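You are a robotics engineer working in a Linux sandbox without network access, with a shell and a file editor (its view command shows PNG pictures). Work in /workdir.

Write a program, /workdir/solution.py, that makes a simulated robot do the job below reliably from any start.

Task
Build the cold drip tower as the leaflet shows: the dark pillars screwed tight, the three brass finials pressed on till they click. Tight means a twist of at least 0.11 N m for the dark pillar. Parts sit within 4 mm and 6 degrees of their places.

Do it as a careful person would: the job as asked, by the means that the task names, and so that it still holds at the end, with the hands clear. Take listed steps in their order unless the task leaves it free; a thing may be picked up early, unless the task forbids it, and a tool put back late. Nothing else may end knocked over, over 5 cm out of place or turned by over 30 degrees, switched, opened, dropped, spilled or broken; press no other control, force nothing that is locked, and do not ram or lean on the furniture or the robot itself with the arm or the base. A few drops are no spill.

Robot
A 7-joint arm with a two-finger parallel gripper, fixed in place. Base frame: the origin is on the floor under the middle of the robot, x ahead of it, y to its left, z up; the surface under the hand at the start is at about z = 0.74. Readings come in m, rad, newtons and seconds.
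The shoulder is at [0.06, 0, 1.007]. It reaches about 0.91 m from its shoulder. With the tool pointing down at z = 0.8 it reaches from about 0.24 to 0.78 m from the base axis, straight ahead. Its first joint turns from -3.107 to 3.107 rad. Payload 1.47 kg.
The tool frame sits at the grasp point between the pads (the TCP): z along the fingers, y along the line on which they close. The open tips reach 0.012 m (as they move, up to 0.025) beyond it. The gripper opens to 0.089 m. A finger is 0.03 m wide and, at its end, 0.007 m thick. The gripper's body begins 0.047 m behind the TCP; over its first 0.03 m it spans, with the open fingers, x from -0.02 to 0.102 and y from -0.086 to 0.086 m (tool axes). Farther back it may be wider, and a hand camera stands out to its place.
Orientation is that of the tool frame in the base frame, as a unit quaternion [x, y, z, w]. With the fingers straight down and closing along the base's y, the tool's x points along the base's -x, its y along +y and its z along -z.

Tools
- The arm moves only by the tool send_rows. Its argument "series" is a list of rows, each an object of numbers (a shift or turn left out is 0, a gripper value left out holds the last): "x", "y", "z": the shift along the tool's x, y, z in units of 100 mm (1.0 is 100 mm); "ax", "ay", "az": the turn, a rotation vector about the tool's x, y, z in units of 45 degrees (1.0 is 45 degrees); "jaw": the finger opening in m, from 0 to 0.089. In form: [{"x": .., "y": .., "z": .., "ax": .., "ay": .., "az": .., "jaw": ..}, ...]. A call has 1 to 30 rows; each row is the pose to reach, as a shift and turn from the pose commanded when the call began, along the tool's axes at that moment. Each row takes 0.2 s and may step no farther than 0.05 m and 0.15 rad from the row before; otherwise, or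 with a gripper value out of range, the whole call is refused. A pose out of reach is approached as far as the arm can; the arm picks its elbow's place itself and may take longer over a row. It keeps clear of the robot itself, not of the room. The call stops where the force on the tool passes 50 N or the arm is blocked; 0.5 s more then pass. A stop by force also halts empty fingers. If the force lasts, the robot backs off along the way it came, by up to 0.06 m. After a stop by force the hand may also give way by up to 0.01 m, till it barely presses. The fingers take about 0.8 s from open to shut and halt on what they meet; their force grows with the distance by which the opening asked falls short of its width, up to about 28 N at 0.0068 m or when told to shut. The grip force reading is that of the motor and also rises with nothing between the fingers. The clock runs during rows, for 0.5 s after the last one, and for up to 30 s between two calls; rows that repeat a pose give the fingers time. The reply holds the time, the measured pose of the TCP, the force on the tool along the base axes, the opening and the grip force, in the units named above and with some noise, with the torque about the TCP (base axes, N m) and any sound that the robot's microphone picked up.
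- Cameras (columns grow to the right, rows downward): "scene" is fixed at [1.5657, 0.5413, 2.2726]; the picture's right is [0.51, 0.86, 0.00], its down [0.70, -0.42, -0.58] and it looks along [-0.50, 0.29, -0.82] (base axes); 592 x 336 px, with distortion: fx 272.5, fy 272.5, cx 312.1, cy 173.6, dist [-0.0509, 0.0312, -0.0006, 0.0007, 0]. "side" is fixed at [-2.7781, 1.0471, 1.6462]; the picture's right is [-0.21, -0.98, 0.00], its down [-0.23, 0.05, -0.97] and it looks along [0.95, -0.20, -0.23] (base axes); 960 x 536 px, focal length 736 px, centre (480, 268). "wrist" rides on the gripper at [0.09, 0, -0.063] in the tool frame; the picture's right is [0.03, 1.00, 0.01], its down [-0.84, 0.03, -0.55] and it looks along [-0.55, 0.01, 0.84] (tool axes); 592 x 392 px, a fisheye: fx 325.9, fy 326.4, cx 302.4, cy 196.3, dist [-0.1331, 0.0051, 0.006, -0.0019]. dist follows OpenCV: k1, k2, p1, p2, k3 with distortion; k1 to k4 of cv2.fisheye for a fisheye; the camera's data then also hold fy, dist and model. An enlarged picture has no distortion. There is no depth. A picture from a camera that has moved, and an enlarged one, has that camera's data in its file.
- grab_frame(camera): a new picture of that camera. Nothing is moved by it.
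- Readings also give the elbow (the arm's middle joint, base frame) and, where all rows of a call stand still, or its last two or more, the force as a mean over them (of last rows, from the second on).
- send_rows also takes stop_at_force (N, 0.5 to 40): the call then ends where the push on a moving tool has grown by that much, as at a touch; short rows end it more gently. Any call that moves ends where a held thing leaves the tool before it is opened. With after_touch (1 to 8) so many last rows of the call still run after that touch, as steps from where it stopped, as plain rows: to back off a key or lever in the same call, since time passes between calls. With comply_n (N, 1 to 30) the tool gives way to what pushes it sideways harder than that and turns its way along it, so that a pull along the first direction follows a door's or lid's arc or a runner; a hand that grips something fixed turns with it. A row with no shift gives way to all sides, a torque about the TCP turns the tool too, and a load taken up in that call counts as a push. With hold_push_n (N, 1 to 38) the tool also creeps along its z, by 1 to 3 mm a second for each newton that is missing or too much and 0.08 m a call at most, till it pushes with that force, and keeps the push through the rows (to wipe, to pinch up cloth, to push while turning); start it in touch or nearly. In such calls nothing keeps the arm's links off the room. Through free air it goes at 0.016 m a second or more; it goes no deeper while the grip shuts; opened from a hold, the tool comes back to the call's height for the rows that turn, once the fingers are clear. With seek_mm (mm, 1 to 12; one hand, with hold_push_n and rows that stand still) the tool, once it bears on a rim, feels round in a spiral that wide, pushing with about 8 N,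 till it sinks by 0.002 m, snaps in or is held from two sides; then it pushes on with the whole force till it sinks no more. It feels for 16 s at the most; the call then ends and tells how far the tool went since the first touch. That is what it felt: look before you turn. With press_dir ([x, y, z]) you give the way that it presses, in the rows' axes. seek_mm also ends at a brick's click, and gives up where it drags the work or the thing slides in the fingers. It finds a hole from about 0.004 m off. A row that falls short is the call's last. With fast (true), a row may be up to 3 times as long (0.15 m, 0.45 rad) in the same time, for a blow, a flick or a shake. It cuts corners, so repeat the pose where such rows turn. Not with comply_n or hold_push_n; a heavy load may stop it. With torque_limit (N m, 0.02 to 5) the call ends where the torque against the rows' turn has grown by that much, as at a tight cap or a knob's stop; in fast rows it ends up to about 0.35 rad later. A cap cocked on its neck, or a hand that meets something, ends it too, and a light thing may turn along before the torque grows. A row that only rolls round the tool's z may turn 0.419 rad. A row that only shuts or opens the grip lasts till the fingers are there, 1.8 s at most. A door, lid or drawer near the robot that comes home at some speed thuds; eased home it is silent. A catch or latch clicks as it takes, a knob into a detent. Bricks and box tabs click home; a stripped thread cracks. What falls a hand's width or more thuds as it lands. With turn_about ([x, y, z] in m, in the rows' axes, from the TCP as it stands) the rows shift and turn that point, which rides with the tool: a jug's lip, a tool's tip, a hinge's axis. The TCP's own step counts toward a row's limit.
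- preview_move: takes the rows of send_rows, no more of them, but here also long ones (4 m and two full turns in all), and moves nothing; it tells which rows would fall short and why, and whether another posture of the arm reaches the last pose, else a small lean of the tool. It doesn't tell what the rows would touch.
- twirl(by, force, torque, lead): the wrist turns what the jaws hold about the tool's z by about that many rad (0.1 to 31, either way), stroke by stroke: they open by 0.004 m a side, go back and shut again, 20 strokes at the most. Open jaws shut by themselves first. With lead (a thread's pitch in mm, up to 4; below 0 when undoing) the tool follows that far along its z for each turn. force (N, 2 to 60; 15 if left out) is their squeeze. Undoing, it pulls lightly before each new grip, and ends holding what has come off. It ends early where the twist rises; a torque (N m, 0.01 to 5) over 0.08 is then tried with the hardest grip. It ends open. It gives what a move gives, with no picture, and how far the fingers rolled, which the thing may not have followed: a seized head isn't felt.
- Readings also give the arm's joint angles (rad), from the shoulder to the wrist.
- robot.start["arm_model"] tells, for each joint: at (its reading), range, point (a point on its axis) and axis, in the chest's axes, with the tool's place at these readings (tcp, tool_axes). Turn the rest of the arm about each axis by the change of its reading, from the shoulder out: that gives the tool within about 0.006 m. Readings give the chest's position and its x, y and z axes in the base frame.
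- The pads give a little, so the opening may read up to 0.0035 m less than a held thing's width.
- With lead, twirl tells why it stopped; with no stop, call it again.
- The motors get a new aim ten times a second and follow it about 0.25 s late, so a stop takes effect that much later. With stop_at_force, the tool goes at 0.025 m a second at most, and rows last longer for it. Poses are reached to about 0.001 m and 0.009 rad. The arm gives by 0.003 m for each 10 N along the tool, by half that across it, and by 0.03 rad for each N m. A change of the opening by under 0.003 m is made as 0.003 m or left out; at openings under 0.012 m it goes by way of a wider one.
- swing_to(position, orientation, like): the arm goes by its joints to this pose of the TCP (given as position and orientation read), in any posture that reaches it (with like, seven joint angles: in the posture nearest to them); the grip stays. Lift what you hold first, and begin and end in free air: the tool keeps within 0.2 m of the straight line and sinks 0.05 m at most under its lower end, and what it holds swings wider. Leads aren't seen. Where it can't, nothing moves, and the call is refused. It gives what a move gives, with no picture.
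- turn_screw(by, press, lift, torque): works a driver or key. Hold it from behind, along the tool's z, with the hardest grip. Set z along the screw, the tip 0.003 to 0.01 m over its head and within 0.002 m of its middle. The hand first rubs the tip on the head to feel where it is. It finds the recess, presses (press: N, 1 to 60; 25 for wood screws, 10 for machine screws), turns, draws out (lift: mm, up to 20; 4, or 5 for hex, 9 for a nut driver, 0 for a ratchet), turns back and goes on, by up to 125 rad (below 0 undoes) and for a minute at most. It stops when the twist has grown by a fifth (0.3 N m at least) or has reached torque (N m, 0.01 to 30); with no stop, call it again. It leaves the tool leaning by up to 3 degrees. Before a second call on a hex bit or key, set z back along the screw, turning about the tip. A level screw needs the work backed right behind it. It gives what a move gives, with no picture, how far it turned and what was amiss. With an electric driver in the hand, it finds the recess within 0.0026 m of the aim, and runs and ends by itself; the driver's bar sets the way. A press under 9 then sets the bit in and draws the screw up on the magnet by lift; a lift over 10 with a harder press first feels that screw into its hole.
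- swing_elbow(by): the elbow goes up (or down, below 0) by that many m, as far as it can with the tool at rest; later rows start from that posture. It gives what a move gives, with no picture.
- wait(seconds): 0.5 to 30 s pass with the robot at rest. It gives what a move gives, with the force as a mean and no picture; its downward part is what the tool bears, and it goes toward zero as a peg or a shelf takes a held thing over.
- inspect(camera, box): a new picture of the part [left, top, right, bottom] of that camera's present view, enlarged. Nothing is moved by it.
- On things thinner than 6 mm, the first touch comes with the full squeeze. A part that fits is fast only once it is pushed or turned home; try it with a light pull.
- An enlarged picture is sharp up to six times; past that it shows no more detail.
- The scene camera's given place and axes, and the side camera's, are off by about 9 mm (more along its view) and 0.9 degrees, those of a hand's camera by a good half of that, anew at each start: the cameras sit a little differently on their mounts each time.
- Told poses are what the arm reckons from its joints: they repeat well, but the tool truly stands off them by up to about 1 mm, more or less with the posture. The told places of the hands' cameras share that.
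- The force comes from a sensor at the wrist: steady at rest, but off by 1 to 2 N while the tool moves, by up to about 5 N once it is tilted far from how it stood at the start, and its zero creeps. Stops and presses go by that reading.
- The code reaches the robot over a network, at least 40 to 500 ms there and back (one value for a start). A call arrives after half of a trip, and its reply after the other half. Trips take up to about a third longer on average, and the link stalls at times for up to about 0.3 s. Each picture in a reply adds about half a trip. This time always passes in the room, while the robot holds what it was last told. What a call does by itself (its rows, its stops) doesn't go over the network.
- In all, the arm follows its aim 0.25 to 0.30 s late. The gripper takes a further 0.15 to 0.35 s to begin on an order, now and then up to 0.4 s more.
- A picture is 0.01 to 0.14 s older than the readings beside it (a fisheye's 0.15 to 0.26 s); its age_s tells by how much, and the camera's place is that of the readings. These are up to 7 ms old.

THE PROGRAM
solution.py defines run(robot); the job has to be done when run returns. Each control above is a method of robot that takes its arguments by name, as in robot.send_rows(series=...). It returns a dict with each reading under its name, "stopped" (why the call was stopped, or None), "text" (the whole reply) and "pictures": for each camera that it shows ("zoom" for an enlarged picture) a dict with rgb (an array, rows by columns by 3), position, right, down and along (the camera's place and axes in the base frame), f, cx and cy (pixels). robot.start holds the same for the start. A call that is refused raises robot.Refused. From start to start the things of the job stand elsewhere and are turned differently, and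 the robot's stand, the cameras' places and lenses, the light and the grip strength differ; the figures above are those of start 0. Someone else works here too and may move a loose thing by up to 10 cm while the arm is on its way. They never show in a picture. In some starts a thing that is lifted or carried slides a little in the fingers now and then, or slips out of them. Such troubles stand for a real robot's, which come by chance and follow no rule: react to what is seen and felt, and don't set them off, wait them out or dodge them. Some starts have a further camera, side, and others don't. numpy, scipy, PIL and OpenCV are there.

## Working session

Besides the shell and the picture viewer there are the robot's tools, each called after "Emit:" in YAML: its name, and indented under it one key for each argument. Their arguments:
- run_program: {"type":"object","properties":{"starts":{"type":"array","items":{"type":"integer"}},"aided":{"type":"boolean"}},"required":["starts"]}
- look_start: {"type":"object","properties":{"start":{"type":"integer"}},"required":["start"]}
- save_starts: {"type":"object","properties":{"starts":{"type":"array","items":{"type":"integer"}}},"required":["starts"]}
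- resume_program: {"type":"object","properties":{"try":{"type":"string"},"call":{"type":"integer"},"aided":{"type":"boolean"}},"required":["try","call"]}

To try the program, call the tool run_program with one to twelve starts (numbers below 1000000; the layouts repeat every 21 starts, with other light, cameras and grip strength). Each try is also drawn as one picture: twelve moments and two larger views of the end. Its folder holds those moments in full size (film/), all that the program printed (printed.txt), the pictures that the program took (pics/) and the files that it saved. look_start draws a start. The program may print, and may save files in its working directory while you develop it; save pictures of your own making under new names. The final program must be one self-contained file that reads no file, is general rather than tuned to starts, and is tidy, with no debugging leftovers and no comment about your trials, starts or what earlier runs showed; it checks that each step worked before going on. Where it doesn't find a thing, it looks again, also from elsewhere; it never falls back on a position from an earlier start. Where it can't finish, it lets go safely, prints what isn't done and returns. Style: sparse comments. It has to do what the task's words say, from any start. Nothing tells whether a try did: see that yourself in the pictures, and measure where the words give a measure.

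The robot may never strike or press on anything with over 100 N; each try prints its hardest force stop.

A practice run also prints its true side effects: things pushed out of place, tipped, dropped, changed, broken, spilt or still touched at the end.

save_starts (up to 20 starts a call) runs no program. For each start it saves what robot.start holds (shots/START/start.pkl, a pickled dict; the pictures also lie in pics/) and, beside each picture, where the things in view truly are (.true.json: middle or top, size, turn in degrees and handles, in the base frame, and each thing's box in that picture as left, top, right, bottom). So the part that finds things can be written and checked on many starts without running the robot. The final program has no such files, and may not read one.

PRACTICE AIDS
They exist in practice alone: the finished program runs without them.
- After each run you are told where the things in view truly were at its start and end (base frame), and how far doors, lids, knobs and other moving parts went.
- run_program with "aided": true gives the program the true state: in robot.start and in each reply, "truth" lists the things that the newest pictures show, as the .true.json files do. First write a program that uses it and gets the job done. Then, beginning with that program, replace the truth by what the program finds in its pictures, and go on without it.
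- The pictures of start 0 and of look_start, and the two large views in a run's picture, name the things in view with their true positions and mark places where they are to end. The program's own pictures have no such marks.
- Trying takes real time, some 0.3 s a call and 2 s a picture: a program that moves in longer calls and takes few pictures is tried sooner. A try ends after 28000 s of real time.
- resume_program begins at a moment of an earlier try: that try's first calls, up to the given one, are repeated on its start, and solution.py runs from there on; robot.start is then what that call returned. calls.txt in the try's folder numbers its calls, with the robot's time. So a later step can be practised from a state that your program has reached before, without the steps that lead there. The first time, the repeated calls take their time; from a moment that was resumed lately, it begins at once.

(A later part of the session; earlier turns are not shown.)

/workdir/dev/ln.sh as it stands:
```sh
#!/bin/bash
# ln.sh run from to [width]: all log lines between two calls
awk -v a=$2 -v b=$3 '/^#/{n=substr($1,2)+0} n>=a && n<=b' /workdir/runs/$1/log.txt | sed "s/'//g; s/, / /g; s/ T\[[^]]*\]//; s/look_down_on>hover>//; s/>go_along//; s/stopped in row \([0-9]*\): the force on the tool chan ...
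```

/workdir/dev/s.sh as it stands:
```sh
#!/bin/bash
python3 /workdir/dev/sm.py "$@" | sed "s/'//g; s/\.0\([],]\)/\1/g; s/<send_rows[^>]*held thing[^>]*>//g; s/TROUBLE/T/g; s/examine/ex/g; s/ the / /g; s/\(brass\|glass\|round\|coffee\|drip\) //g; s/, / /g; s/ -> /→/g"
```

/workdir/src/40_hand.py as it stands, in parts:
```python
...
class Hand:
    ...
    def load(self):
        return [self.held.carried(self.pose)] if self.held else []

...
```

```bash
cd /workdir && for d in runs/066*; do echo $d $(ls $d | wc -l) $(stat -c %y $d/log.txt 2>/dev/null | cut -c12-19) "$(tail -n 2 $d/log.txt 2>/dev/null | cut -c1-150 | tr '\n' '|')"; done; ls runs/066_start138 | grep -v "^[pv][0-9]"
```

```text
runs/066_start138 93 21:25:10 #238 640s put>bring>measure_held>zoom>rest 1  p[496.2,-46.1,970.8] F[-0.6,-0.1,-1.1] T[0.11,-0.11,-0.01] w70.0 q[0.1,-0.1,-0.2,2.1,-0.0,1.1,-0.1] |  held 239 shelf 0.91 foot moved [0.3,0.2,1.3] turned [-0.0,0.002,-0.006]|
runs/066_start143 93 21:25:09 #237 618s put>bring>measure_held>zoom>rest 1  p[528.5,-121.0,970.4] F[0.2,-0.2,-1.3] T[0.08,0.02,-0.02] w66.8 q[-0.0,0.0,-0.2,2.0,0.0,1.1,0.3] |  held 238 shelf 0.94 foot moved [0.4,0.8,0.5] turned [-0.002,0.0,0.002]|
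runs/066_start144 80 21:25:10 #227 635s put>track>measure>zoom>rest 1  p[494.5,-208.9,901.2] F[0.0,0.1,-1.2] T[-0.04,-0.04,-0.01] w39.9 q[-0.1,0.1,-0.3,2.1,0.0,0.9,-0.3] |  measure 228 base True 0.93 [494.4,-208.9,736.7] moved [0.0,-0.3,0.0] axis [0.0,0.0] spin 110.6|
runs/066_start145 87 21:25:10   measure 224 dark True 0.86 [446.6,-114.8,756.9] moved [0.7,0.0,0.0] axis [0.0,-0.0] spin 20.0|#225 627s pillars_stand>measure>zoom>rest 1  p[504.8,-69.0,1037.9] F[0.4,0.6,-0.2] T[-0.07,0.04,-0.02] w88.3 q[-0.2,-0.1,0.0,1.9,0.0,1.3,-0.9] |
runs/066_start147 98 21:25:09 #264 650s fetch>pick>feel 8 {'stop_at_force': 8} p[435.2,212.1,845.8] F[1.0,-0.5,-0.4] T[0.08,0.16,0.0] w52.4 q[0.5,0.1,-0.0,2.4,0.0,0.7,0.3] |#265 654s put>bring>hover>travel 15  p[335.0,347.6,997.5] F[1.1,-0.5,-0.4] T[0.09,0.18,0.0] w52.4 q[0.7,-0.1,0.2,2.1,0.0,1.2,0.3] |
runs/066_start148 82 21:25:10   lowered 225 True [0.2,0.2,-0.6] F [0.3,-0.2,0.7]|#226 599s secure>release>grip 2  p[529.2,182.1,860.4] F[0.2,-0.3,0.5] T[0.04,0.05,-0.02] w52.5 q[0.8,0.3,-0.4,2.1,0.1,0.8,-0.3] |
runs/066_start149 102 21:25:09 #273 638s fetch>pick>grasp>settle 22 {'stop_at_force': 5} p[315.6,259.0,793.6] F[-1.0,-0.7,-0.4] T[0.09,-0.16,0.01] w83.9 q[0.7,-0.0,0.1,2.6,0.0,0.5,-|#274 639s fetch>pick>grasp>feel 5 {'stop_at_force': 4} p[315.7,259.4,778.5] F[-0.8,-0.6,-0.4] T[0.1,-0.13,0.01] w83.9 q[0.7,0.0,0.1,2.6,-0.0,0.5,-0.1]|
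log.txt
pics
printed.txt
solution.py
start.pkl
state1.pkl
state2.pkl
state3.pkl
state4.pkl
state5.pkl
```

Emit:
run_program:
  starts: [150,151,154,155,156,157,158]

```text
start 150: the program ran to its end; ended at 1303 s after 631 calls; force stops 0; side effects: none; picture: runs/067_start150/film.png
truly, at the start (base frame, m): tower base middle [0.601, 0.194, 0.768], turned -63.0 degrees; glass carafe middle [0.488, -0.094, 0.799], turned -4.0 degrees; round shelf middle [0.305, 0.271, 0.77], turned -87.0 degrees; round shelf middle [0.477, 0.362, 0.77], turned -7.0 degrees; glass tube middle [0.357, 0.091, 0.795], turned -173.0 degrees; coffee basket middle [0.485, 0.112, 0.787], turned 30.0 degrees; pale pillar middle [0.723, 0.03, 0.852], turned -143.0 degrees; pale pillar middle [0.74, -0.003, 0.852], turned 57.0 degrees; pale pillar middle [0.807, -0.063, 0.852], turned -152.0 degrees; brass drip cup middle [0.82, -0.137, 0.802], turned -23.0 degrees; glass globe middle [0.093, 0.408, 0.805], turned 148.0 degrees; globe cover middle [0.249, 0.524, 0.767], turned 25.0 degrees; dark pillar middle [0.658, 0.01, 0.836], turned -87.0 degrees; dark pillar middle [0.699, -0.04, 0.836], turned -20.0 degrees; dark pillar middle [0.74, -0.091, 0.836], turned -122.0 degrees; brass finial middle [0.179, 0.394, 0.759], turned -60.0 degrees
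truly, at the end (base frame, m): tower base middle [0.6, 0.194, 0.768], turned -63.0 degrees; glass carafe middle [0.601, 0.194, 0.829], turned 36.0 degrees; round shelf middle [0.6, 0.194, 0.901], turned -63.0 degrees; round shelf middle [0.6, 0.193, 1.052], turned 57.0 degrees; glass tube middle [0.601, 0.193, 0.94], turned -173.0 degrees; coffee basket middle [0.6, 0.193, 0.959], turned 171.0 degrees; pale pillar middle [0.54, 0.232, 0.988], turned -52.0 degrees; pale pillar middle [0.597, 0.122, 0.988], turned 66.0 degrees; pale pillar middle [0.663, 0.226, 0.988], turned -121.0 degrees; brass drip cup middle [0.6, 0.193, 1.048], turned 7.0 degrees; glass globe middle [0.599, 0.193, 1.117], turned 80.0 degrees; globe cover middle [0.599, 0.192, 1.181], turned -42.0 degrees; dark pillar middle [0.664, 0.226, 0.845], turned -60.0 degrees; dark pillar middle [0.597, 0.123, 0.845], turned -70.0 degrees; dark pillar middle [0.541, 0.232, 0.845], turned -104.0 degrees; brass finial middle [0.54, 0.232, 1.071], turned 159.0 degrees
The tower is built.

start 151: the program ran to its end; ended at 1352 s after 694 calls; force stops 0; side effects: none; picture: runs/067_start151/film.png
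truly, at the start (base frame, m): tower base middle [0.506, -0.263, 0.755], turned 7.0 degrees; glass carafe middle [0.391, 0.196, 0.784], turned -43.0 degrees; round shelf middle [0.398, 0.047, 0.755], turned 85.0 degrees; round shelf middle [0.583, 0.018, 0.755], turned -46.0 degrees; glass tube middle [0.293, -0.418, 0.781], turned 32.0 degrees; coffee basket middle [0.343, -0.546, 0.773], turned 101.0 degrees; pale pillar middle [0.478, -0.435, 0.836], turned 74.0 degrees; pale pillar middle [0.468, -0.498, 0.836], turned -112.0 degrees; pale pillar middle [0.465, -0.585, 0.836], turned -137.0 degrees; brass drip cup middle [0.442, -0.657, 0.787], turned -124.0 degrees; glass globe middle [0.311, -0.208, 0.79], turned -88.0 degrees; globe cover middle [0.563, 0.291, 0.754], turned 32.0 degrees; dark pillar middle [0.426, -0.446, 0.82], turned -173.0 degrees; dark pillar middle [0.421, -0.509, 0.82], turned -55.0 degrees; dark pillar middle [0.417, -0.571, 0.82], turned -171.0 degrees; brass finial middle [0.478, 0.252, 0.746], turned -119.0 degrees
truly, at the end (base frame, m): tower base middle [0.505, -0.263, 0.755], turned 7.0 degrees; glass carafe middle [0.504, -0.263, 0.813], turned -92.0 degrees; round shelf middle [0.505, -0.263, 0.883], turned 67.0 degrees; round shelf middle [0.504, -0.263, 1.029], turned -113.0 degrees; glass tube middle [0.505, -0.264, 0.92], turned 66.0 degrees; coffee basket middle [0.504, -0.263, 0.939], turned 130.0 degrees; pale pillar middle [0.449, -0.305, 0.967], turned 94.0 degrees; pale pillar middle [0.496, -0.194, 0.967], turned -82.0 degrees; pale pillar middle [0.567, -0.291, 0.967], turned -107.0 degrees; brass drip cup middle [0.505, -0.264, 1.025], turned -94.0 degrees; glass globe middle [0.504, -0.264, 1.091], turned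 -71.0 degrees; globe cover middle [0.505, -0.264, 1.154], turned -30.0 degrees; dark pillar middle [0.497, -0.195, 0.829], turned 180.0 degrees; dark pillar middle [0.449, -0.304, 0.829], turned -133.0 degrees; dark pillar middle [0.568, -0.29, 0.829], turned 174.0 degrees; brass finial middle [0.567, -0.291, 1.047], turned 66.0 degrees
The tower is built.

start 154: the program ran to its end; ended at 1283 s after 662 calls; force stops 0; side effects: none; picture: runs/067_start154/film.png
truly, at the start (base frame, m): tower base middle [0.548, -0.189, 0.753], turned 84.0 degrees; glass carafe middle [0.396, -0.403, 0.78], turned 84.0 degrees; round shelf middle [0.391, 0.115, 0.755], turned -123.0 degrees; round shelf middle [0.574, 0.075, 0.755], turned -49.0 degrees; glass tube middle [0.332, -0.095, 0.777], turned -175.0 degrees; coffee basket middle [0.29, -0.223, 0.77], turned 54.0 degrees; pale pillar middle [0.537, -0.355, 0.828], turned 170.0 degrees; pale pillar middle [0.553, -0.385, 0.828], turned 72.0 degrees; pale pillar middle [0.58, -0.478, 0.828], turned 34.0 degrees; brass drip cup middle [0.563, -0.545, 0.783], turned -87.0 degrees; glass globe middle [0.438, 0.255, 0.786], turned -112.0 degrees; globe cover middle [0.623, 0.352, 0.752], turned 18.0 degrees; dark pillar middle [0.491, -0.365, 0.813], turned -29.0 degrees; dark pillar middle [0.504, -0.421, 0.813], turned 46.0 degrees; dark pillar middle [0.518, -0.477, 0.813], turned -108.0 degrees; brass finial middle [0.313, 0.261, 0.745], turned -16.0 degrees
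truly, at the end (base frame, m): tower base middle [0.548, -0.189, 0.753], turned 85.0 degrees; glass carafe middle [0.547, -0.189, 0.807], turned 124.0 degrees; round shelf middle [0.548, -0.19, 0.871], turned -155.0 degrees; round shelf middle [0.548, -0.19, 1.005], turned -35.0 degrees; glass tube middle [0.548, -0.191, 0.905], turned -175.0 degrees; coffee basket middle [0.549, -0.19, 0.922], turned 73.0 degrees; pale pillar middle [0.485, -0.184, 0.948], turned -150.0 degrees; pale pillar middle [0.574, -0.247, 0.948], turned 81.0 degrees; pale pillar middle [0.584, -0.138, 0.948], turned 54.0 degrees; brass drip cup middle [0.549, -0.19, 1.002], turned -67.0 degrees; glass globe middle [0.549, -0.19, 1.062], turned -160.0 degrees; globe cover middle [0.549, -0.189, 1.12], turned -30.0 degrees; dark pillar middle [0.585, -0.138, 0.821], turned 25.0 degrees; dark pillar middle [0.485, -0.183, 0.821], turned 178.0 degrees; dark pillar middle [0.574, -0.247, 0.821], turned -53.0 degrees; brass finial middle [0.584, -0.138, 1.022], turned -24.0 degrees
The tower is built.

start 155: the program ran to its end; ended at 1388 s after 627 calls; force stops 0; side effects: none; picture: runs/067_start155/film.png
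truly, at the start (base frame, m): tower base middle [0.468, 0.266, 0.763], turned -77.0 degrees; glass carafe middle [0.573, -0.098, 0.793], turned -122.0 degrees; round shelf middle [0.193, 0.403, 0.764], turned 149.0 degrees; round shelf middle [0.37, 0.496, 0.764], turned -26.0 degrees; glass tube middle [0.257, 0.204, 0.789], turned -111.0 degrees; coffee basket middle [0.399, 0.052, 0.781], turned 35.0 degrees; pale pillar middle [0.588, 0.198, 0.844], turned 108.0 degrees; pale pillar middle [0.613, 0.111, 0.844], turned -51.0 degrees; pale pillar middle [0.682, 0.098, 0.844], turned -173.0 degrees; brass drip cup middle [0.702, 0.004, 0.796], turned 90.0 degrees; glass globe middle [0.061, 0.481, 0.798], turned -24.0 degrees; globe cover middle [0.204, 0.727, 0.762], turned 169.0 degrees; dark pillar middle [0.537, 0.132, 0.828], turned -125.0 degrees; dark pillar middle [0.58, 0.087, 0.828], turned 176.0 degrees; dark pillar middle [0.623, 0.043, 0.828], turned -134.0 degrees; brass finial middle [0.205, 0.607, 0.755], turned 85.0 degrees
truly, at the end (base frame, m): tower base middle [0.467, 0.266, 0.763], turned -77.0 degrees; glass carafe middle [0.467, 0.267, 0.822], turned -103.0 degrees; round shelf middle [0.467, 0.266, 1.035], turned 43.0 degrees; round shelf middle [0.467, 0.266, 0.891], turned -77.0 degrees; glass tube middle [0.467, 0.266, 0.927], turned -131.0 degrees; coffee basket middle [0.467, 0.266, 0.945], turned 62.0 degrees; pale pillar middle [0.533, 0.282, 0.974], turned 128.0 degrees; pale pillar middle [0.447, 0.201, 0.974], turned -31.0 degrees; pale pillar middle [0.421, 0.315, 0.974], turned -143.0 degrees; brass drip cup middle [0.468, 0.266, 1.031], turned 109.0 degrees; glass globe middle [0.468, 0.266, 1.096], turned -78.0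 degrees; globe cover middle [0.468, 0.266, 1.158], turned 126.0 degrees; dark pillar middle [0.42, 0.316, 0.837], turned -157.0 degrees; dark pillar middle [0.448, 0.201, 0.837], turned 101.0 degrees; dark pillar middle [0.533, 0.282, 0.837], turned -136.0 degrees; brass finial middle [0.533, 0.282, 1.053], turned -100.0 degrees
The tower is built.

start 156: the program ran to its end; ended at 2131 s after 1081 calls; force stops 0; side effects: none; picture: runs/067_start156/film.png
truly, at the start (base frame, m): tower base middle [0.564, -0.13, 0.749], turned -166.0 degrees; glass carafe middle [0.276, 0.372, 0.775], turned 47.0 degrees; round shelf middle [0.349, 0.171, 0.751], turned 9.0 degrees; round shelf middle [0.56, 0.19, 0.746], turned -46.0 degrees; glass tube middle [0.356, -0.168, 0.772], turned -10.0 degrees; coffee basket middle [0.418, -0.434, 0.765], turned 13.0 degrees; pale pillar middle [0.659, -0.256, 0.821], turned -174.0 degrees; pale pillar middle [0.657, -0.311, 0.821], turned -153.0 degrees; pale pillar middle [0.642, -0.377, 0.821], turned -168.0 degrees; brass drip cup middle [0.623, -0.443, 0.778], turned -68.0 degrees; glass globe middle [0.426, -0.25, 0.78], turned 45.0 degrees; globe cover middle [0.463, 0.428, 0.748], turned -108.0 degrees; dark pillar middle [0.62, -0.256, 0.807], turned 172.0 degrees; dark pillar middle [0.613, -0.311, 0.807], turned -175.0 degrees; dark pillar middle [0.605, -0.366, 0.807], turned 177.0 degrees; brass finial middle [0.286, 0.251, 0.741], turned 69.0 degrees
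truly, at the end (base frame, m): tower base middle [0.563, -0.128, 0.749], turned -166.0 degrees; glass carafe middle [0.562, -0.128, 0.801], turned -33.0 degrees; round shelf middle [0.563, -0.128, 0.864], turned -46.0 degrees; round shelf middle [0.563, -0.128, 0.994], turned -46.0 degrees; glass tube middle [0.564, -0.128, 0.897], turned 0.0 degrees; coffee basket middle [0.563, -0.128, 0.913], turned 46.0 degrees; pale pillar middle [0.577, -0.188, 0.938], turned -174.0 degrees; pale pillar middle [0.504, -0.111, 0.938], turned -107.0 degrees; pale pillar middle [0.607, -0.086, 0.938], turned -108.0 degrees; brass drip cup middle [0.564, -0.129, 0.99], turned -58.0 degrees; glass globe middle [0.564, -0.129, 1.049], turned 62.0 degrees; globe cover middle [0.563, -0.129, 1.105], turned 177.0 degrees; dark pillar middle [0.607, -0.086, 0.815], turned -14.0 degrees; dark pillar middle [0.504, -0.111, 0.815], turned 38.0 degrees; dark pillar middle [0.577, -0.188, 0.815], turned 25.0 degrees; brass finial middle [0.577, -0.188, 1.01], turned 179.0 degrees
The tower is built.

start 157: the program ran to its end; ended at 1454 s after 648 calls; force stops 0; side effects: none; picture: runs/067_start157/film.png
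truly, at the start (base frame, m): tower base middle [0.486, 0.025, 0.768], turned 165.0 degrees; glass carafe middle [0.349, -0.411, 0.798], turned 170.0 degrees; round shelf middle [0.34, 0.27, 0.768], turned -104.0 degrees; round shelf middle [0.549, 0.277, 0.768], turned -38.0 degrees; glass tube middle [0.301, 0.471, 0.794], turned -130.0 degrees; coffee basket middle [0.309, -0.289, 0.786], turned 64.0 degrees; pale pillar middle [0.573, -0.12, 0.85], turned -147.0 degrees; pale pillar middle [0.57, -0.176, 0.85], turned -88.0 degrees; pale pillar middle [0.593, -0.252, 0.85], turned 137.0 degrees; brass drip cup middle [0.614, -0.33, 0.801], turned 9.0 degrees; glass globe middle [0.421, -0.219, 0.804], turned 17.0 degrees; globe cover middle [0.452, 0.522, 0.767], turned 24.0 degrees; dark pillar middle [0.509, -0.144, 0.834], turned 111.0 degrees; dark pillar middle [0.531, -0.204, 0.834], turned -61.0 degrees; dark pillar middle [0.554, -0.263, 0.834], turned -78.0 degrees; brass finial middle [0.489, 0.437, 0.759], turned 168.0 degrees
truly, at the end (base frame, m): tower base middle [0.485, 0.026, 0.768], turned 165.0 degrees; glass carafe middle [0.485, 0.026, 0.827], turned -120.0 degrees; round shelf middle [0.484, 0.026, 1.046], turned 165.0 degrees; round shelf middle [0.485, 0.026, 0.898], turned -75.0 degrees; glass tube middle [0.486, 0.026, 0.936], turned 172.0 degrees; coffee basket middle [0.485, 0.025, 0.954], turned 110.0 degrees; pale pillar middle [0.435, 0.075, 0.983], turned -78.0 degrees; pale pillar middle [0.466, -0.042, 0.983], turned -78.0 degrees; pale pillar middle [0.552, 0.043, 0.983], turned 176.0 degrees; brass drip cup middle [0.484, 0.025, 1.042], turned 38.0 degrees; glass globe middle [0.484, 0.025, 1.109], turned 52.0 degrees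; globe cover middle [0.485, 0.026, 1.172], turned -25.0 degrees; dark pillar middle [0.435, 0.075, 0.843], turned -78.0 degrees; dark pillar middle [0.467, -0.042, 0.843], turned 67.0 degrees; dark pillar middle [0.552, 0.044, 0.843], turned -79.0 degrees; brass finial middle [0.467, -0.042, 1.064], turned 160.0 degrees
The tower is built.

start 158: the program ran to its end; ended at 1519 s after 673 calls; force stops 0; side effects: none; picture: runs/067_start158/film.png
truly, at the start (base frame, m): tower base middle [0.566, -0.137, 0.754], turned 113.0 degrees; glass carafe middle [0.361, -0.426, 0.785], turned 58.0 degrees; round shelf middle [0.411, 0.156, 0.755], turned 75.0 degrees; round shelf middle [0.597, 0.115, 0.754], turned -52.0 degrees; glass tube middle [0.362, 0.373, 0.781], turned 6.0 degrees; coffee basket middle [0.341, -0.054, 0.773], turned 6.0 degrees; pale pillar middle [0.633, -0.305, 0.837], turned -41.0 degrees; pale pillar middle [0.63, -0.347, 0.837], turned 69.0 degrees; pale pillar middle [0.597, -0.412, 0.837], turned -106.0 degrees; brass drip cup middle [0.537, -0.499, 0.788], turned 101.0 degrees; glass globe middle [0.369, -0.222, 0.791], turned -5.0 degrees; globe cover middle [0.467, 0.306, 0.753], turned -98.0 degrees; dark pillar middle [0.567, -0.286, 0.822], turned 32.0 degrees; dark pillar middle [0.549, -0.347, 0.822], turned 71.0 degrees; dark pillar middle [0.53, -0.408, 0.822], turned 38.0 degrees; brass finial middle [0.709, 0.369, 0.746], turned 158.0 degrees
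truly, at the end (base frame, m): tower base middle [0.565, -0.137, 0.754], turned 113.0 degrees; glass carafe middle [0.564, -0.136, 0.815], turned 68.0 degrees; round shelf middle [0.565, -0.136, 0.886], turned -8.0 degrees; round shelf middle [0.565, -0.136, 1.035], turned -127.0 degrees; glass tube middle [0.565, -0.137, 0.924], turned -64.0 degrees; coffee basket middle [0.565, -0.136, 0.943], turned -9.0 degrees; pale pillar middle [0.621, -0.179, 0.972], turned 28.0 degrees; pale pillar middle [0.499, -0.163, 0.972], turned 79.0 degrees; pale pillar middle [0.574, -0.067, 0.972], turned -56.0 degrees; brass drip cup middle [0.565, -0.137, 1.031], turned 131.0 degrees; glass globe middle [0.565, -0.136, 1.099], turned 24.0 degrees; globe cover middle [0.565, -0.136, 1.163], turned -149.0 degrees; dark pillar middle [0.574, -0.067, 0.83], turned 21.0 degrees; dark pillar middle [0.5, -0.164, 0.83], turned 147.0 degrees; dark pillar middle [0.62, -0.179, 0.83], turned 76.0 degrees; brass finial middle [0.499, -0.163, 1.054], turned -170.0 degrees
The tower is built.
```

```bash
cd /workdir && dev/s.sh 067 | cut -c1-900; mkdir -p dev/src_v4 && cp src/*.py dev/src_v4/ && cat src/*.py > dev/final_v4.py; cat src/20_view.py
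```

```text
067_start150 s1.0802 cNone cNone stock s1.0801 |1dar 4.3 tw18.7 tw0.5! |2dar 4.0 tw18.5 tw0.7! |3dar 4.1 tw18.5 tw0.7! |4car -0.5 |5she 0.1 |6tub -0.6 |7bas -0.3 |8pal <grasp 307 pale lean 0.30 pitch 0.30 w 23> 0.5 |9pal -0.8 |10pal -0.0 |11she -0.7 |12fin <grasp 418 finial lean 0.30 pitch 1.80 w 21> 1.0 snap@28 |13fin 2.2 snap@20 |14fin 1.5 snap@20 |15cup <grasp 541 cup lean 0.30 pitch 0.30 w 54> 0.4 |16glo <grasp 571 globe lean 0.30 pitch 0.30 w 59> 0.2 |17cov <grasp 603 cover lean 0.45 pitch 0.45 w 21> -0.1 <END 630> 

067_start151 s1.045 cNone cNone stock s1.0454 |1dar 4.1 tw18.5 tw0.5! |2dar 4.1 tw18.5 tw0.5! |3dar 4.0 tw19.0 tw0.0! |4car -0.2 |5she thud stopped in row 16: he@#243 <T 243 shelf slipped from fingers> <SLIP 243 shelf h 252 d 115 w 42> <ex 281 shelf (0 [504,-263,883] 0)→None [(0.32 [504,-263,851] 3)]> <ex 293 shelf (0.84 [410,-111,747] 5)→(0.96 [410,-111,745] 2)> -0.3 |6tub -0.4 |7bas -0.2 |8pal -0.6 |9pal -0.2 |10pal -0.5 |11she -0.6 |12fin 2.1 snap@28 |13fin h539:0.97/3.7 -0.8 snap@28 |14fin 0.8 snap@20 |15cup <grasp 614 cup lean 0.30 pitch 0.30 w 52> -0.2 |16glo -1.2 |17cov -1.0 <END 693> 

067_start154 s0.9587 cNone cNone stock s0.9595 |1dar 3.3 tw17.8! |2dar 4.4 tw17.6! |3dar 3.4 tw17.6! |4car 1.3 |5she 1.4 |6tub 0.7 |7bas 0.7 |8pal 0.9 |9pal c.67 0.6 |10pal 0.5 |11she 1.0 |12fin <T 419 fingers did not close on finial> <ex 444 finial (1 [314,261,744] 85)→(0.79 [332,198,748] 156)> <T 450 fingers did not close on finial> <ex 475 finial (0.79 [332,198,748] 156)→(0 [331,198,745] 85)> 2.3 snap@20 |13fin 0.2 snap@12 |14fin 0.7 snap@28 |15cup 0.5 |16glo -0.1 |17cov 0.7 <END 661> 

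067_start155 s1.0297 cNone cNone stock s1.0306 |1dar 3.9 tw18.5 tw1.1! |2dar 4.1 tw18.3 tw1.5! |3dar 4.1 tw18.2 tw1.5! |4car -0.3 |5she -0.4 |6tub 0.2 |7bas -0.3 |8pal -0.2 |9pal -0.3 |10pal -0.2 |11she -0.0 |12fin 3.0 snap@28 |13fin <grasp 470 finial lean 0.30 pitch 1.20 w 20> 2.3 snap@28 |14fin 2.5 snap@20 |15cup 0.5 |16glo -0.4 |17cov 0.1 <END 626> 

067_start156 s0.9296 stock s0.9291 |1dar 2.6 tw15.0! |2dar 2.9 tw15.2! |3dar 2.9 tw15.1! |4car -0.1 |5she -0.3 |6tub 0.0 |7bas 0.1 |8pal <ex 309 finial (0.34 [901,-368,741] 85)→None [(0.27 [897,-389,738] 47)]> <T 309 there is no finial where one seemed to be> <ex 349 finial (0.46 [660,-312,744] 0)→None [(0.35 [657,-311,749] 33)]> <ex 408 finial (0.41 [442,733,741] 85)→None [(0.5 [442,735,763] 12)]> <ex 420 finial (0.4 [454,682,741] 85)→None [(0.62 [452,674,772] 4)]> <ex 435 finial (0.3 [625,-258,741] 12)→None [(0.35 [659,-256,751] 34)]> -0.1 |9pal 0.0 |10pal -0.2 |11she -0.5 |12fin 2.1 snap@28 |13fin  <T 592 finial slipped from fingers> <SLIP 592 finial h 40 d 385 w 0> <ex 631 finial (0.72 [542,317,742] 70)→(0 [542,316,741] 85)> thud stopped in row 21: he@#641 <T 641 finial slipped from fingers> <SLIP 641 finial h 181 d 467 w 0> <ex 680 finial (0.74 [445,337,744] 70)→(0 [445,336,740] 85)

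067_start157 s1.0535 cNone cNone stock s1.0538 |1dar 3.4 tw18.5 tw0.4! |2dar 3.5 tw16.3! |3dar 3.5 tw16.3! |4car 0.2 |5she -0.2 |6tub -0.2 |7bas 0.3 |8pal <ex 312 finial (0.77 [595,487,759] 85)→(0 [595,486,759] 85)> <grasp 312 finial lean 0.30 pitch 1.20 w 20> 0.1 <T 329 finial had to be laid anew> 0.3 |9pal -0.7 |10pal 0.5 |11she -0.1 |12fin 1.8 snap@28 |13fin 2.1 snap@20 |14fin 3.5 snap@28 |15cup 0.6 |16glo 1.3 |17cov 0.8 <END 647> 

067_start158 s1.0659 cNone cNone stock s1.0658 |1dar 4.0 tw17.6! |2dar 3.6 tw18.3 tw0.0! |3dar 3.4 tw17.6! |4car 0.4 |5she -0.4 |6tub 0.4 |7bas 0.2 |8pal c.66 0.3 |9pal -0.0 |10pal 0.1 |11she 0.6 |12fin 1.4 snap@20 |13fin cNone <ex 459 finial (0.8 [552,448,745] 85)→None []> <T 459 there is no finial where one seemed to be> <ex 498 finial (0.85 [435,599,749] 0)→None [(0.68 [435,599,743] 174)]> <ex 510 finial (0.83 [649,477,745] 85)→(0 [648,477,745] 85)> <grasp 513 finial lean 0.30 pitch 1.80 w 20> 1.7 snap@20 |14fin <grasp 551 finial lean 0.30 pitch 1.80 w 20> 1.6 snap@20 |15cup 0.6 |16glo 0.1 |17cov 0.6 <END 672> 

# ---------------------------------------------------------------- pictures

class View:
    """A wrist picture with its camera, corrected by the error (shift, turn) of its mount."""

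    def __init__(self, picture, mount):
        self.picture = picture
        self.tones = np.log(np.asarray(picture["rgb"], np.float32) + 25)
        self.warmth = self.tones[..., 0] - self.tones[..., 2]
        self.focal = np.array([picture["f"], picture.get("fy", picture["f"])])
        self.middle = np.array([picture["cx"], picture["cy"]]) - 0.5
        self.fisheye = list(picture["dist"]) if picture.get("model") == "fisheye" else None
        self.clear = np.ones(self.tones.shape[:2], np.float32)
        self.fresh = 1.0
        self.remount(mount)

    def remount(self, mount):
        told = np.stack([self.picture[name] for name in ("right", "down", "along")], 1)
        self.origin = self.picture["position"] + told @ mount[:3]
        self.axes = told @ turn(mount[3:])

    def project(self, points):
        local = (points - self.origin) @ self.axes
        if self.fisheye is None:
            flat = local[..., :2] / np.maximum(local[..., 2:], 1e-4)
        else:
            off = np.hypot(local[..., 0], local[..., 1]) + 1e-12
            angle = np.arctan2(off, local[..., 2])
            bent = angle * np.polyval(np.r_[self.fisheye[::-1], 1], angle ** 2)
            flat = local[..., :2] * (np.where(angle < 0.93, bent, 9) / off)[..., None]
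        return flat * self.focal + self.middle

    def rays(self, pixels):
        flat = cv2.fisheye.undistortPoints(((pixels - self.middle) / self.focal)[None], np.eye(3), np.array(self.fisheye))
        return unit(np.c_[flat[0], np.ones(len(pixels))] @ self.axes.T)

    def facing(self, points, least=0.7):
        return np.flatnonzero(unit(points - self.origin) @ self.axes[:, 2] > least)

    def pixel_size(self, point):
        return norm(point - self.origin) / self.focal[0]

    def hide(self, points):
        """Marks what lies behind the hull of these points as not to be seen."""
        pixels = self.project(points[self.facing(points, 0.6 if self.fisheye else 0.3)])
        if len(pixels) > 2:
            cv2.fillConvexPoly(self.clear, cv2.convexHull(np.round(pixels).astype(np.int32)), 0)

    def without(self, parts, margin=1.5 * MM):
        """The same view with these parts blotted out."""
        view = copy.copy(self)
        view.clear = self.clear.copy()
        for cylinder in (cylinder for part in parts for cylinder in part.cylinders()):
            rim = cylinder[:3] + (cylinder[7] + margin) * spokes(24, cylinder[3:6])
            view.hide(np.vstack([rim, rim + cylinder[6] * cylinder[3:6]]))
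        return view

    def since(self, earlier, level):
        """The same view, in which edges count only where it differs from an earlier one from the same place."""
        rays = self.rays(np.indices(self.clear.shape)[::-1].reshape(2, -1).T.copy())
        points = self.origin + rays * ((level - self.origin[2]) / np.minimum(rays[:, 2:], -0.1))
        before = lookup(earlier.tones, earlier.project(points).reshape(*self.clear.shape, 2))
        now, before = (cv2.GaussianBlur(tones, (0, 0), 1) for tones in (self.tones, before))
        now -= np.median(now - before, (0, 1))
        change = norm(now - np.clip(now, cv2.erode(before, None), cv2.dilate(before, None)))
        view = copy.copy(self)
        view.fresh = cv2.dilate(np.clip(cv2.blur(change, (3, 3)) / 0.04 - 0.7, 0, 1), None, iterations=3)
        return view

    def edge_field(self, blur):
        """Direction of the edges as a doubled angle, about 1 long at any clear edge."""
        smooth = cv2.GaussianBlur(self.tones, (0, 0), blur)
        across, down = (cv2.Sobel(smooth, cv2.CV_32F, *order, scale=blur / 8) for order in ((1, 0), (0, 1)))
        xx, yy, xy = (across ** 2).sum(2), (down ** 2).sum(2), (across * down).sum(2)
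        weight = self.clear * self.fresh / (xx + yy + 0.04 ** 2)
        return np.dstack([(xx - yy) * weight, 2 * xy * weight, self.clear])

    def silhouettes(self, point, neutral):
        """The same view with nothing in it but the shapes of brass things, free of reflections."""
        width = int(2 * MM / self.pixel_size(point)) * 2 + 1
        glare = (self.picture["rgb"][..., 0] > 248).astype(np.float32)
        glare *= cv2.blur(glare, (12 * width, 12 * width)) < 0.3
        brass = np.clip(cv2.GaussianBlur(self.warmth + 0.8 * glare, (0, 0), 0.7) - neutral, 0.25, 0.8)
        brass = cv2.morphologyEx(brass, cv2.MORPH_CLOSE, cv2.getStructuringElement(cv2.MORPH_ELLIPSE, (width, width)))
        view = copy.copy(self)
        view.tones, view.warmth = np.dstack([brass] * 3), brass + neutral - 0.25
        return view


def lookup(image, pixels):
    return cv2.remap(image, pixels.astype(np.float32), None, cv2.INTER_LINEAR)


def nearest(views, point):
    return sorted(views, key=lambda view: norm(view.origin - point))[:4]


def arc(radius, first, last, spacing):
    count = int(np.sqrt(radius * 20) * np.radians(last - first) / spacing) + 1
    angles = np.radians(first + (last - first) * (np.arange(count) + 0.5) / count)
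    return [(np.cos(angle), side * np.sin(angle)) for angle in angles for side in (-1, 1)]


@functools.cache
def edge_points(kind, spacing, holes):
    """Places and directions of the edges: to the front, sideways, along the axis, across the ray, along x and y."""
    circles = [(*ring, 0, 0) for ring in kind.rings]
    circles += [(*hole, 180, x, y) for hole in kind.holes if holes for x, y, _ in PITCH_RADIUS * heading(THIRDS)]
    rows = [[(radius * cos, radius * sin, height, 0, x, y), (-sin, cos, 0, 0, 0, 0)]
            for radius, height, seen, x, y in circles for cos, sin in arc(radius, 0, seen, spacing)]
    rows += [[(0, radius * sin, height, radius * cos, 0, 0), (0, cos, 0, -sin, 0, 0)]
             for radius, height, first, last in kind.domes for cos, sin in arc(radius, first, last, spacing)]
    rows += [[(0, side * radius, height, 0, 0, 0), (0, 0, 1, 0, 0, 0)] for radius, bottom, top in kind.flanks
             for height in np.linspace(bottom, top, int((top - bottom) / spacing) + 2) for side in (-1, 1)]
    return np.moveaxis(np.array(rows), 1, 0)


@functools.cache
def unhidden(kind, spacing, holes):
    """Which edge points the part leaves in sight, when seen at every tenth degree from its axis."""
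    points, angles = edge_points(kind, spacing, holes)[0][:, :3], np.radians(np.arange(5, 190, 10))
    rays = np.stack([np.sin(angles) * np.sign(np.cos(angles)), 0 * angles, np.cos(angles)], 1)
    probes = points[:, None] + np.arange(2, 90, 2)[:, None] * rays[:, None, None]
    radii, tops = np.array([(0, 0.7)] + kind.stack + [(0, np.inf)]).T
    inside = norm(probes[..., :2]) < radii[np.searchsorted(tops - 0.5, probes[..., 2])] - 1.2
    return ~inside.any(2) | (kind in GLASS + [FINIAL])


def outline(part, view, spacing, holes=True):
    """For each place of the part: pixels along its edges, their normals, and their shares of its length."""
    places, directions = edge_points(part.kind, spacing, holes)
    ray = unit(view.origin - np.atleast_2d(part.middle))
    side, upward = unit(np.cross(part.axis, ray) + 1e-9), np.clip((ray * part.axis).sum(1), -1, 1)
    front = np.cross(side, part.axis) * np.where(upward < 0, -1, 1)[:, None]
    frames = np.stack(np.broadcast_arrays(front, side, part.axis, np.cross(ray, side), part.axes[..., 0], part.axes[..., 1]), 1)
    points, directions = part.foot[..., None, :] + part.size * places @ frames, directions @ frames
    pixels = view.project(points)
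    along = unit(view.project(points + 1e-4 * directions) - pixels + 1e-12)
    lengths = np.sqrt(1.001 - (directions * unit(points - view.origin)).sum(2) ** 2)
    lengths *= 1e-6 + unhidden(part.kind, spacing, holes)[np.degrees(np.arccos(upward)).astype(int) // 10]
    return pixels, along[..., ::-1] * [1, -1], lengths / lengths.sum(1, keepdims=True)


def edge_scores(crowd, views, step):
    """How well the outline lies on edges, from 0 to 1, for each place of a part."""
    total, seen = np.zeros((2, len(crowd.foot)))
    for view in views:
        near = view.facing(crowd.middle)
        if not len(near):
            continue
        edges = view.edge_field(max(0.8, 0.4 * step / np.median(view.pixel_size(crowd.foot[near]))))
        for batch in np.array_split(near, len(near) // 1000 + 1):
            pixels, normals, shares = outline(crowd[batch], view, 4 if crowd.kind is FINIAL else 9, False)
            found, (nx, ny) = lookup(edges, pixels), np.moveaxis(normals, 2, 0)
            total[batch] += (shares * (found[..., 0] * (nx * nx - ny * ny) + found[..., 1] * 2 * nx * ny)).sum(1)
            seen[batch] += (shares * found[..., 2]).sum(1)
    return total / np.maximum(seen, np.clip(0.8 * seen.max(initial=0), min(0.3 * len(views), 1), 1.5))


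def tint_scores(crowd, views, neutral):
    """How well the colours are met, from 0 to 1, for each place of a part."""
    total, seen = np.zeros((2, len(crowd.kind.tints), len(crowd.foot)))
    for view in views:
        warmth = np.dstack([view.warmth, view.clear])
        near = view.facing(crowd.middle)
        for batch in np.array_split(near, len(near) // 20000 + 1) if len(near) else []:
            for index, (radius, height, tint) in enumerate(crowd.kind.tints):
                ring = crowd.size * (height * crowd.axis + radius * spokes(8 if radius else 1, crowd.axis))
                found = lookup(warmth, view.project(crowd.foot[batch, None] + ring))
                excess = found[..., 0] - neutral
                met = np.clip(excess / 0.15 - 0.6 if tint else 2 - excess / 0.17, 0, 1)
                total[index, batch] += (met * found[..., 1]).mean(1) / (BAND_SHOWN if tint and crowd.kind in GLASS else 1)
                seen[index, batch] += found[..., 1].mean(1)
    return ((total + 0.02) / (seen + 0.05)).min(0)


def edge_offsets(view, pixels, normals, reach):
    """Distance in pixels along each normal to the likeliest edge, and that edge's weight."""
    reach = max(reach, 1.5)
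    step = max(0.5, reach / 12)
    offsets = np.arange(-np.ceil(reach / step) - 3, np.ceil(reach / step) + 4) * step
    line = pixels[:, None] + offsets[:, None] * normals[:, None]
    along = normals[:, None, ::-1] * [1, -1]
    tones = sum(np.exp(0.5 * lookup(view.tones, line + k * along)) for k in (-2, -1, 0, 1, 2))
    slope = norm(ndimage.gaussian_filter1d(tones, max(1, 1 / step), 1, order=1)) / step
    slope /= tones.mean((1, 2))[:, None]
    before, here, after = slope[:, 2:-4], slope[:, 3:-3], slope[:, 4:-2]
    strength = here / (here + 0.02)
    merit = strength * (here >= before) * (here > after) * np.exp(-(offsets[3:-3] / reach) ** 2)
    best = np.arange(len(pixels)), merit.argmax(1)
    fine = 0.5 * (after - before)[best] / np.maximum((2 * here - before - after)[best], 1e-9)
    clear = lookup(view.clear, line[:, 3:-3]).min(1) > 0.9
    weight = np.clip(here[best] / 0.012 - 0.4, 0, 1) * (merit[best] > 0) * clear
    return offsets[3:-3][best[1]] + np.clip(fine, -1, 1) * step, weight, clear


def refine(part, views, slack, reach=2 * MM, frame=np.eye(3)):
    """Fits the outline to the edges; slack is the doubt about its shift and turn along frame's axes."""
    basis = np.kron(np.eye(2), frame) * slack
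    state, fitted = np.zeros(6), part
    for width in np.geomspace(reach, 0.6 * MM, 6):
        slopes, misses, weights, met, seen = [], [], [], 0, 0
        for view in views:
            (pixels,), (normals,), (shares,) = outline(fitted, view, 2)
            pixel = view.pixel_size(fitted.middle)
            miss, weight, clear = edge_offsets(view, pixels, normals, width / pixel)
            moved = [outline(part.nudged(basis @ (state + step)), view, 2)[0][0] for step in 1e-3 * np.eye(6)]
            slopes.append(((np.array(moved) - pixels) * normals).sum(2).T * 1e3 * pixel)
            misses.append(miss * pixel)
            weights.append(weight * shares / shares.max() / (0.5 * MM + pixel) ** 2)
            met += shares @ (weight * (np.abs(miss) * pixel < 0.4 * MM + 0.5 * pixel))
            seen += shares @ clear
        slope, miss, weight = np.vstack(slopes), np.concatenate(misses), np.concatenate(weights)
        change = np.zeros(6)
        for spread in (1, 0.5, 0.3, 0.3):
            trust = weight / (1 + ((miss - slope @ change) / (spread * width)) ** 2)
            change = np.linalg.solve((slope.T * trust) @ slope + np.eye(6), (slope.T * trust) @ miss - state)
        state += change
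        fitted = part.nudged(basis @ state)
        fitted.score = met / max(seen, 0.3)
    return fitted


def search(guesses, views, shifts, step, neutral=None, count=1):
    """The best distinct places of a part among the guesses, each tried at all the shifts."""
    found = []
    for guess in guesses:
        feet = guess.foot + shifts
        tint = np.ones(len(feet)) if neutral is None else tint_scores(guess.placed(feet), views, neutral)
        feet, tint = feet[tint > 0.41], tint[tint > 0.41]
        scores = edge_scores(guess.placed(feet), views, step) * np.minimum(1, tint / 0.7)
        for _ in range(count if len(feet) else 0):
            best = scores.argmax()
            found.append(guess.placed(feet[best], score=scores[best]))
            scores[norm(feet - feet[best]) < 1.6 * guess.kind.radius * guess.size] = -1
    distinct = []
    for part in sorted(found, key=lambda part: -part.score):
        if all(norm(part.middle - other.middle) > 1.6 * part.kind.radius * part.size for other in distinct):
            distinct.append(part)
    return distinct[:count]


def hunt(part, views, spot, spread, count):
    """The likeliest distinct poses of a part that rests any way up about this spot, or a little higher."""
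    chance, half = np.random.default_rng(0), part.kind.height / 2 * part.size
    coarse, lever = min(8 * MM, 0.45 * half + 0.1 * part.radius), max(half, part.radius)
    axes = unit(chance.normal(size=(30000, 3)) * [1, 1, 0.5]) + chance.choice([0, 0, 0, 0, 0, 2, 9, -9], (30000, 1)) * UP
    spots = spot + spread * (chance.choice(disc(1, 0.02), len(axes)) + (chance.random((len(axes), 1)) ** 2 - 0.1) * UP)
    crowd = part.resting(spots, unit(np.abs(axes) * UP + axes + 2 * UP if part.kind is SHELF else axes))
    scores, found = edge_scores(crowd, views, coarse), []
    while len(found) < count and scores.max() > 0:
        first = crowd[scores.argmax()]
        alike = np.flatnonzero((norm(crowd.middle - first.middle) < lever) & (crowd.axis @ first.axis > 0) & (scores > 0))
        leaders, scores[alike] = crowd[alike[np.argsort(-scores[alike])[:100]]], 0
        for step in np.geomspace(coarse, 1.5 * MM, 8):
            noise = chance.normal(size=(3, len(leaders.foot), 2000 // len(leaders.foot), 3))
            noise[:2] *= np.linspace(0, 0.8 * step, noise.shape[2])[:, None]
            middles = leaders.middle[:, None] + 0.7 * noise[0] + 0.6 * noise[2, ..., :1] * noise[1]
            young = part.pointed(middles.reshape(-1, 3), unit(leaders.axis[:, None] + noise[1] / lever).reshape(-1, 3))
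            merits = edge_scores(young, views, step).reshape(noise.shape[1:3])
            kept = np.argsort(-merits.max(1))[:len(merits) * 2 // 3 + 1]
            leaders = young[kept * merits.shape[1] + merits[kept].argmax(1)]
        found.append(part.placed(leaders.foot[0], leaders.axes[0], merits.max()))
    return sorted(found, key=lambda pose: -pose.score)


def spin_to_holes(part, views):
    """The base or a shelf, turned about its axis so that its holes lie on the dark spots."""
    angles = np.radians(np.arange(360))
    rings = np.array([PITCH_RADIUS + off for off in (-1.5, 1.5, -8, 8)])[:, None, None] * heading(angles)
    points = part.at(part.kind.holes[0][1]) + part.size * rings @ part.axes.T
    darkness = np.zeros(360)
    for view in views:
        pixels = view.project(points)
        red = lookup(view.tones, pixels)[..., 0]
        darkness += (red[2:].min(0) - red[:2].mean(0)) * (lookup(view.clear, pixels).min(0) > 0.9)
    darkness = ndimage.gaussian_filter1d(darkness.reshape(3, 120).sum(0), 2, mode="wrap")
    return part.placed(part.foot, part.axes @ turn(angles[darkness.argmax()] * UP))


def shade(pillar, views):
    """How much lighter a standing pillar is than the board round its foot."""
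    points = np.stack([np.linspace(pillar.at(60), pillar.at(110), 12), pillar.at(5) + 19 * MM * spokes(12)])
    reds = [lookup(view.tones, view.project(points))[..., 0] for view in views]
    return np.median([np.median(body) - np.percentile(board, 70) for body, board in reds])


def stereo_points(views):
    """Points of the room that two successive views have in common."""
    sift, features, points = cv2.SIFT_create(contrastThreshold=0.015), [], []
    for view in views:
        spots, looks = sift.detectAndCompute(view.picture["rgb"], view.clear.astype(np.uint8))
        if len(spots) > 2:
            features.append((view.origin, view.rays(np.array([spot.pt for spot in spots]) - 0.25), looks))
    for (here, rays, looks), (there, next_rays, next_looks) in zip(features, features[1:]):
        meeting = np.abs(unit(np.cross(rays, there - here)) @ next_rays.T) < 0.007
        for pair in cv2.BFMatcher().knnMatch(looks, next_looks, 2, mask=meeting.astype(np.uint8)):
            if len(pair) == 2 and pair[0].distance < min(0.6 * pair[1].distance, 250):
                ray, other = rays[pair[0].queryIdx], next_rays[pair[0].trainIdx]
                points.append(here + np.linalg.lstsq(np.c_[ray, -other], there - here, rcond=None)[0][0] * ray)
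    return np.reshape(points, (-1, 3))


def paper_edge(views, line, outward):
    """How far beyond this line on the leaflet its light paper ends."""
    offsets, fall, seen = np.arange(-40, 60) * MM, 0, 5
    for view in views:
        strip = lookup(np.dstack([view.tones[..., 0], view.clear]), view.project(line[:, None] + offsets[:, None] * outward))
        inner, outer = strip[:, :-6], strip[:, 6:]
        clear = inner[..., 1] * outer[..., 1] > 0.99
        fall, seen = fall + ((inner - outer)[..., 0] * clear).sum(0), seen + clear.sum(0)
    return offsets[6:][np.argmax(fall / seen)] if max(fall / seen) > 0.12 else 0.03


def leaflet_cylinders(views, points, table):
    """The leaflet, which is the largest sloping plane among the points, as a pile of level cylinders."""
    points = points[(points[:, 2] > table + 0.02) & (points[:, 2] < table + 0.35) & (norm(points[:, :2]) < 1.2)]
    sheet, chance = [], np.random.default_rng(0)
    for _ in range(2000 if len(points) > 40 else 0):
        a, b, c = chance.choice(points, 3, replace=False)
        normal = unit(np.cross(b - a, c - a) + 1e-12)
        near = points[(np.abs((points - a) @ normal) < 5 * MM) & (norm(points - (a + b + c) / 3) < 0.3)]
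        if len(near) > len(sheet) and 0.2 < abs(normal[2]) < 0.85:
            sheet = near
    if len(sheet) < 40:
        return []
    middle = sheet.mean(0)
    normal = np.linalg.svd(sheet - middle, full_matrices=False)[2][2]
    across = unit(np.cross(UP, normal))
    slope = np.cross(normal, across)
    line = middle + np.outer(table - middle[2] + np.arange(0.004, 0.3, 0.012), slope / slope[2])
    left, right = np.percentile((sheet - middle) @ across, [1, 99])
    left -= paper_edge(views, line + left * across, -across)
    right += paper_edge(views, line + right * across, across)
    return [np.r_[point + left * across, across, right - left, 8 * MM] for point in line]
```

```bash
cd /workdir && dev/s.sh 067 | grep start156 | cut -c880-2600; grep "stock" runs/067_start156/log.txt | sed 's/.*pale/pale/' | cut -c1-250;  dev/ln.sh 067_start154 408 422 140; dev/ln.sh 067_start154 444 452 140; python3 - <<'E'
import pickle,glob
for d in sorted(glob.glob('/workdir/runs/067*')):
    t=pickle.load(open(d+'/end.pkl','rb')); print(d[-3:], t and len(t))
E
```

```text
→(0 [445,336,740] 85)> <ex 692 finial (0 [445,336,740] 85)→(0 [445,336,740] 85)> 1.7 snap@28 |14fin <ex 782 finial (0.42 [530,118,738] 75)→None [(0.31 [510,124,737] 95)]> <ex 797 finial (0.27 [524,48,734] 160)→None [(0.28 [528,46,736] 85)]> <ex 811 finial (0 [613,-128,1009] 0)→None [(0.85 [608,-86,1008] 3)]> <ex 823 finial (0 [538,-85,1009] 0)→None [(0.79 [505,-111,1008] 0)]> <ex 835 finial (0 [538,-171,1009] 0)→None [(0.23 [585,-193,988] 147)]> <ex 928 finial (0.49 [336,699,741] 85)→None [(0.55 [340,696,758] 40)]> <ex 941 finial (0.4 [378,131,741] 84)→None [(0.28 [393,120,740] 96)]> <ex 953 finial (0.39 [287,254,744] 0)→(0 [287,252,740] 85)> 1.8 snap@28 |15cup 0.2 |16glo -0.7 |17cov 0.8 <END 1080> 
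pale', 0.41, '[661.0,-257.0]'), ('finial', 0.55, '[465.0,273.0]'), ('finial', 0.51, '[541.0,346.0]'), ('finial', 0.34, '[901.0,-368.0]')]
#408 839s fetch>locate>travel>swing swing_to  p[305.4,264.5,895.2] F[-0.5,-0.5,-0.1] w88.8 q[0.8,-0.3,0.0,2.5,0.0,0.9,-2.0] 
#409 840s fetch>locate>travel 3  p[304.6,264.6,815.1] F[-0.5,-0.2,0.0] w88.8 q[0.8,-0.1,0.0,2.6,0.0,0.6,-2.0] 
#410 841s fetch>locate>confirm>zoom>rest 1  p[304.6,264.6,815.2] F[-0.6,-0.4,-0.1] w88.8 q[0.8,-0.1,0.0,2.6,0.0,0.6,-2.0] 
  confirm 411 finial (1.0 [314.2,260.8,744.1] moved [-0.5,-0.5,0.0] axis [-0.958,0.277,0.071])
#412 844s fetch>pick>grasp>hover>travel>spread 2  p[304.6,264.7,815.2] F[-0.6,-0.4,-0.1] w33.6 q[0.8,-0.1,0.0,2.6,0.0,0.6,-2.0] 
#413 844s fetch>pick>grasp>hover>travel>swing swing_to  p[304.5,263.7,815.1] F[-0.6,-0.6,-0.1] w33.6 q[0.8,-0.1,0.0,2.6,0.0,0.6,-2.0] 
#414 846s fetch>pick>grasp>settle 7 {5} p[304.6,263.5,785.7] F[-0.8,-0.6,-0.1] w33.6 q[0.8,0.0,0.0,2.6,0.0,0.5,-2.0] 
#415 848s fetch>pick>grasp>settle 2  p[304.6,263.5,785.7] F[-0.8,-0.5,0.0] w33.6 q[0.8,0.0,0.0,2.6,0.0,0.5,-2.0] 
#416 848s fetch>pick>grasp>settle 2  p[303.6,263.6,785.8] F[-0.7,-0.5,0.0] w33.6 q[0.8,0.0,0.0,2.6,0.0,0.5,-2.0] 
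#417 851s fetch>pick>grasp>feel 7 {4} p[304.0,264.1,761.7] F[-0.7,-0.4,0.2] w33.6 q[0.8,0.1,0.0,2.7,-0.0,0.4,-2.0] 
#418 852s fetch>pick>grasp>grip 2  p[304.0,264.0,761.7] F[-0.7,-0.4,0.1] w0.0 q[0.8,0.1,0.0,2.7,-0.0,0.4,-2.0] 
#419 854s fetch>pick>grasp>grip 2  p[304.0,264.0,761.7] F[-0.7,-0.4,0.1] w34.0 q[0.8,0.1,0.0,2.7,-0.0,0.4,-2.0] 
  TROUBLE 419 the fingers did not close on the brass finial
#420 855s recover>release>grip 2  p[304.0,264.0,761.7] F[-0.7,-0.4,0.1] w75.2 q[0.8,0.1,0.0,2.7,-0.0,0.4,-2.0] 
#421 857s recover>release 4  p[303.8,264.1,782.1] F[-0.8,-0.4,0.0] w75.2 q[0.8,0.0,0.0,2.6,0.0,0.5,-2.0] 
#422 858s recover>check_tower>look_at>go>travel 3  p[303.5,263.7,881.5] F[-0.8,-0.5,0.1] w75.2 q[0.8,-0.2,0.0,2.6,0.0,0.8,-2.0] 
#445 900s fetch>pick>grasp>hover>travel>spread 2  p[286.7,263.8,923.8] F[-0.8,-0.2,-0.2] w34.0 q[0.9,-0.4,-0.0,2.6,-0.1,0.9,-2.1] 
#446 902s fetch>pick>grasp>hover>travel>swing swing_to  p[332.0,198.6,910.3] F[-1.0,-0.2,-0.1] w34.0 q[0.6,-0.4,0.0,2.6,0.0,0.9,-1.2] 
#447 907s fetch>pick>grasp>settle 25 {5} p[331.8,199.1,791.0] F[-0.6,-0.4,0.0] w34.0 q[0.6,-0.1,0.0,2.7,-0.0,0.5,-1.2] 
#448 910s fetch>pick>grasp>feel 9 {4} p[331.7,198.9,761.2] F[-0.8,-0.3,0.0] w34.0 q[0.6,0.0,0.0,2.7,-0.0,0.4,-1.2] 
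#449 911s fetch>pick>grasp>grip 2  p[331.8,199.1,761.7] F[-1.2,-0.3,0.9] w24.8 q[0.6,0.0,0.0,2.7,-0.0,0.4,-1.2] 
#450 913s fetch>pick>grasp>grip 2  p[331.7,199.1,760.7] F[-0.9,-0.4,0.8] w40.5 q[0.6,0.0,0.0,2.7,-0.0,0.4,-1.2] 
  TROUBLE 450 the fingers did not close on the brass finial
#451 914s recover>release>grip 2  p[331.7,199.2,760.7] F[-0.9,-0.2,-0.1] w75.2 q[0.6,0.0,0.0,2.7,-0.0,0.4,-1.2] 
#452 916s recover>release 4  p[331.4,198.8,780.7] F[-0.9,-0.3,-0.1] w75.2 q[0.6,-0.0,0.0,2.7,-0.0,0.4,-1.2] 
150 None
151 None
154 None
155 None
156 None
157 None
158 None
```

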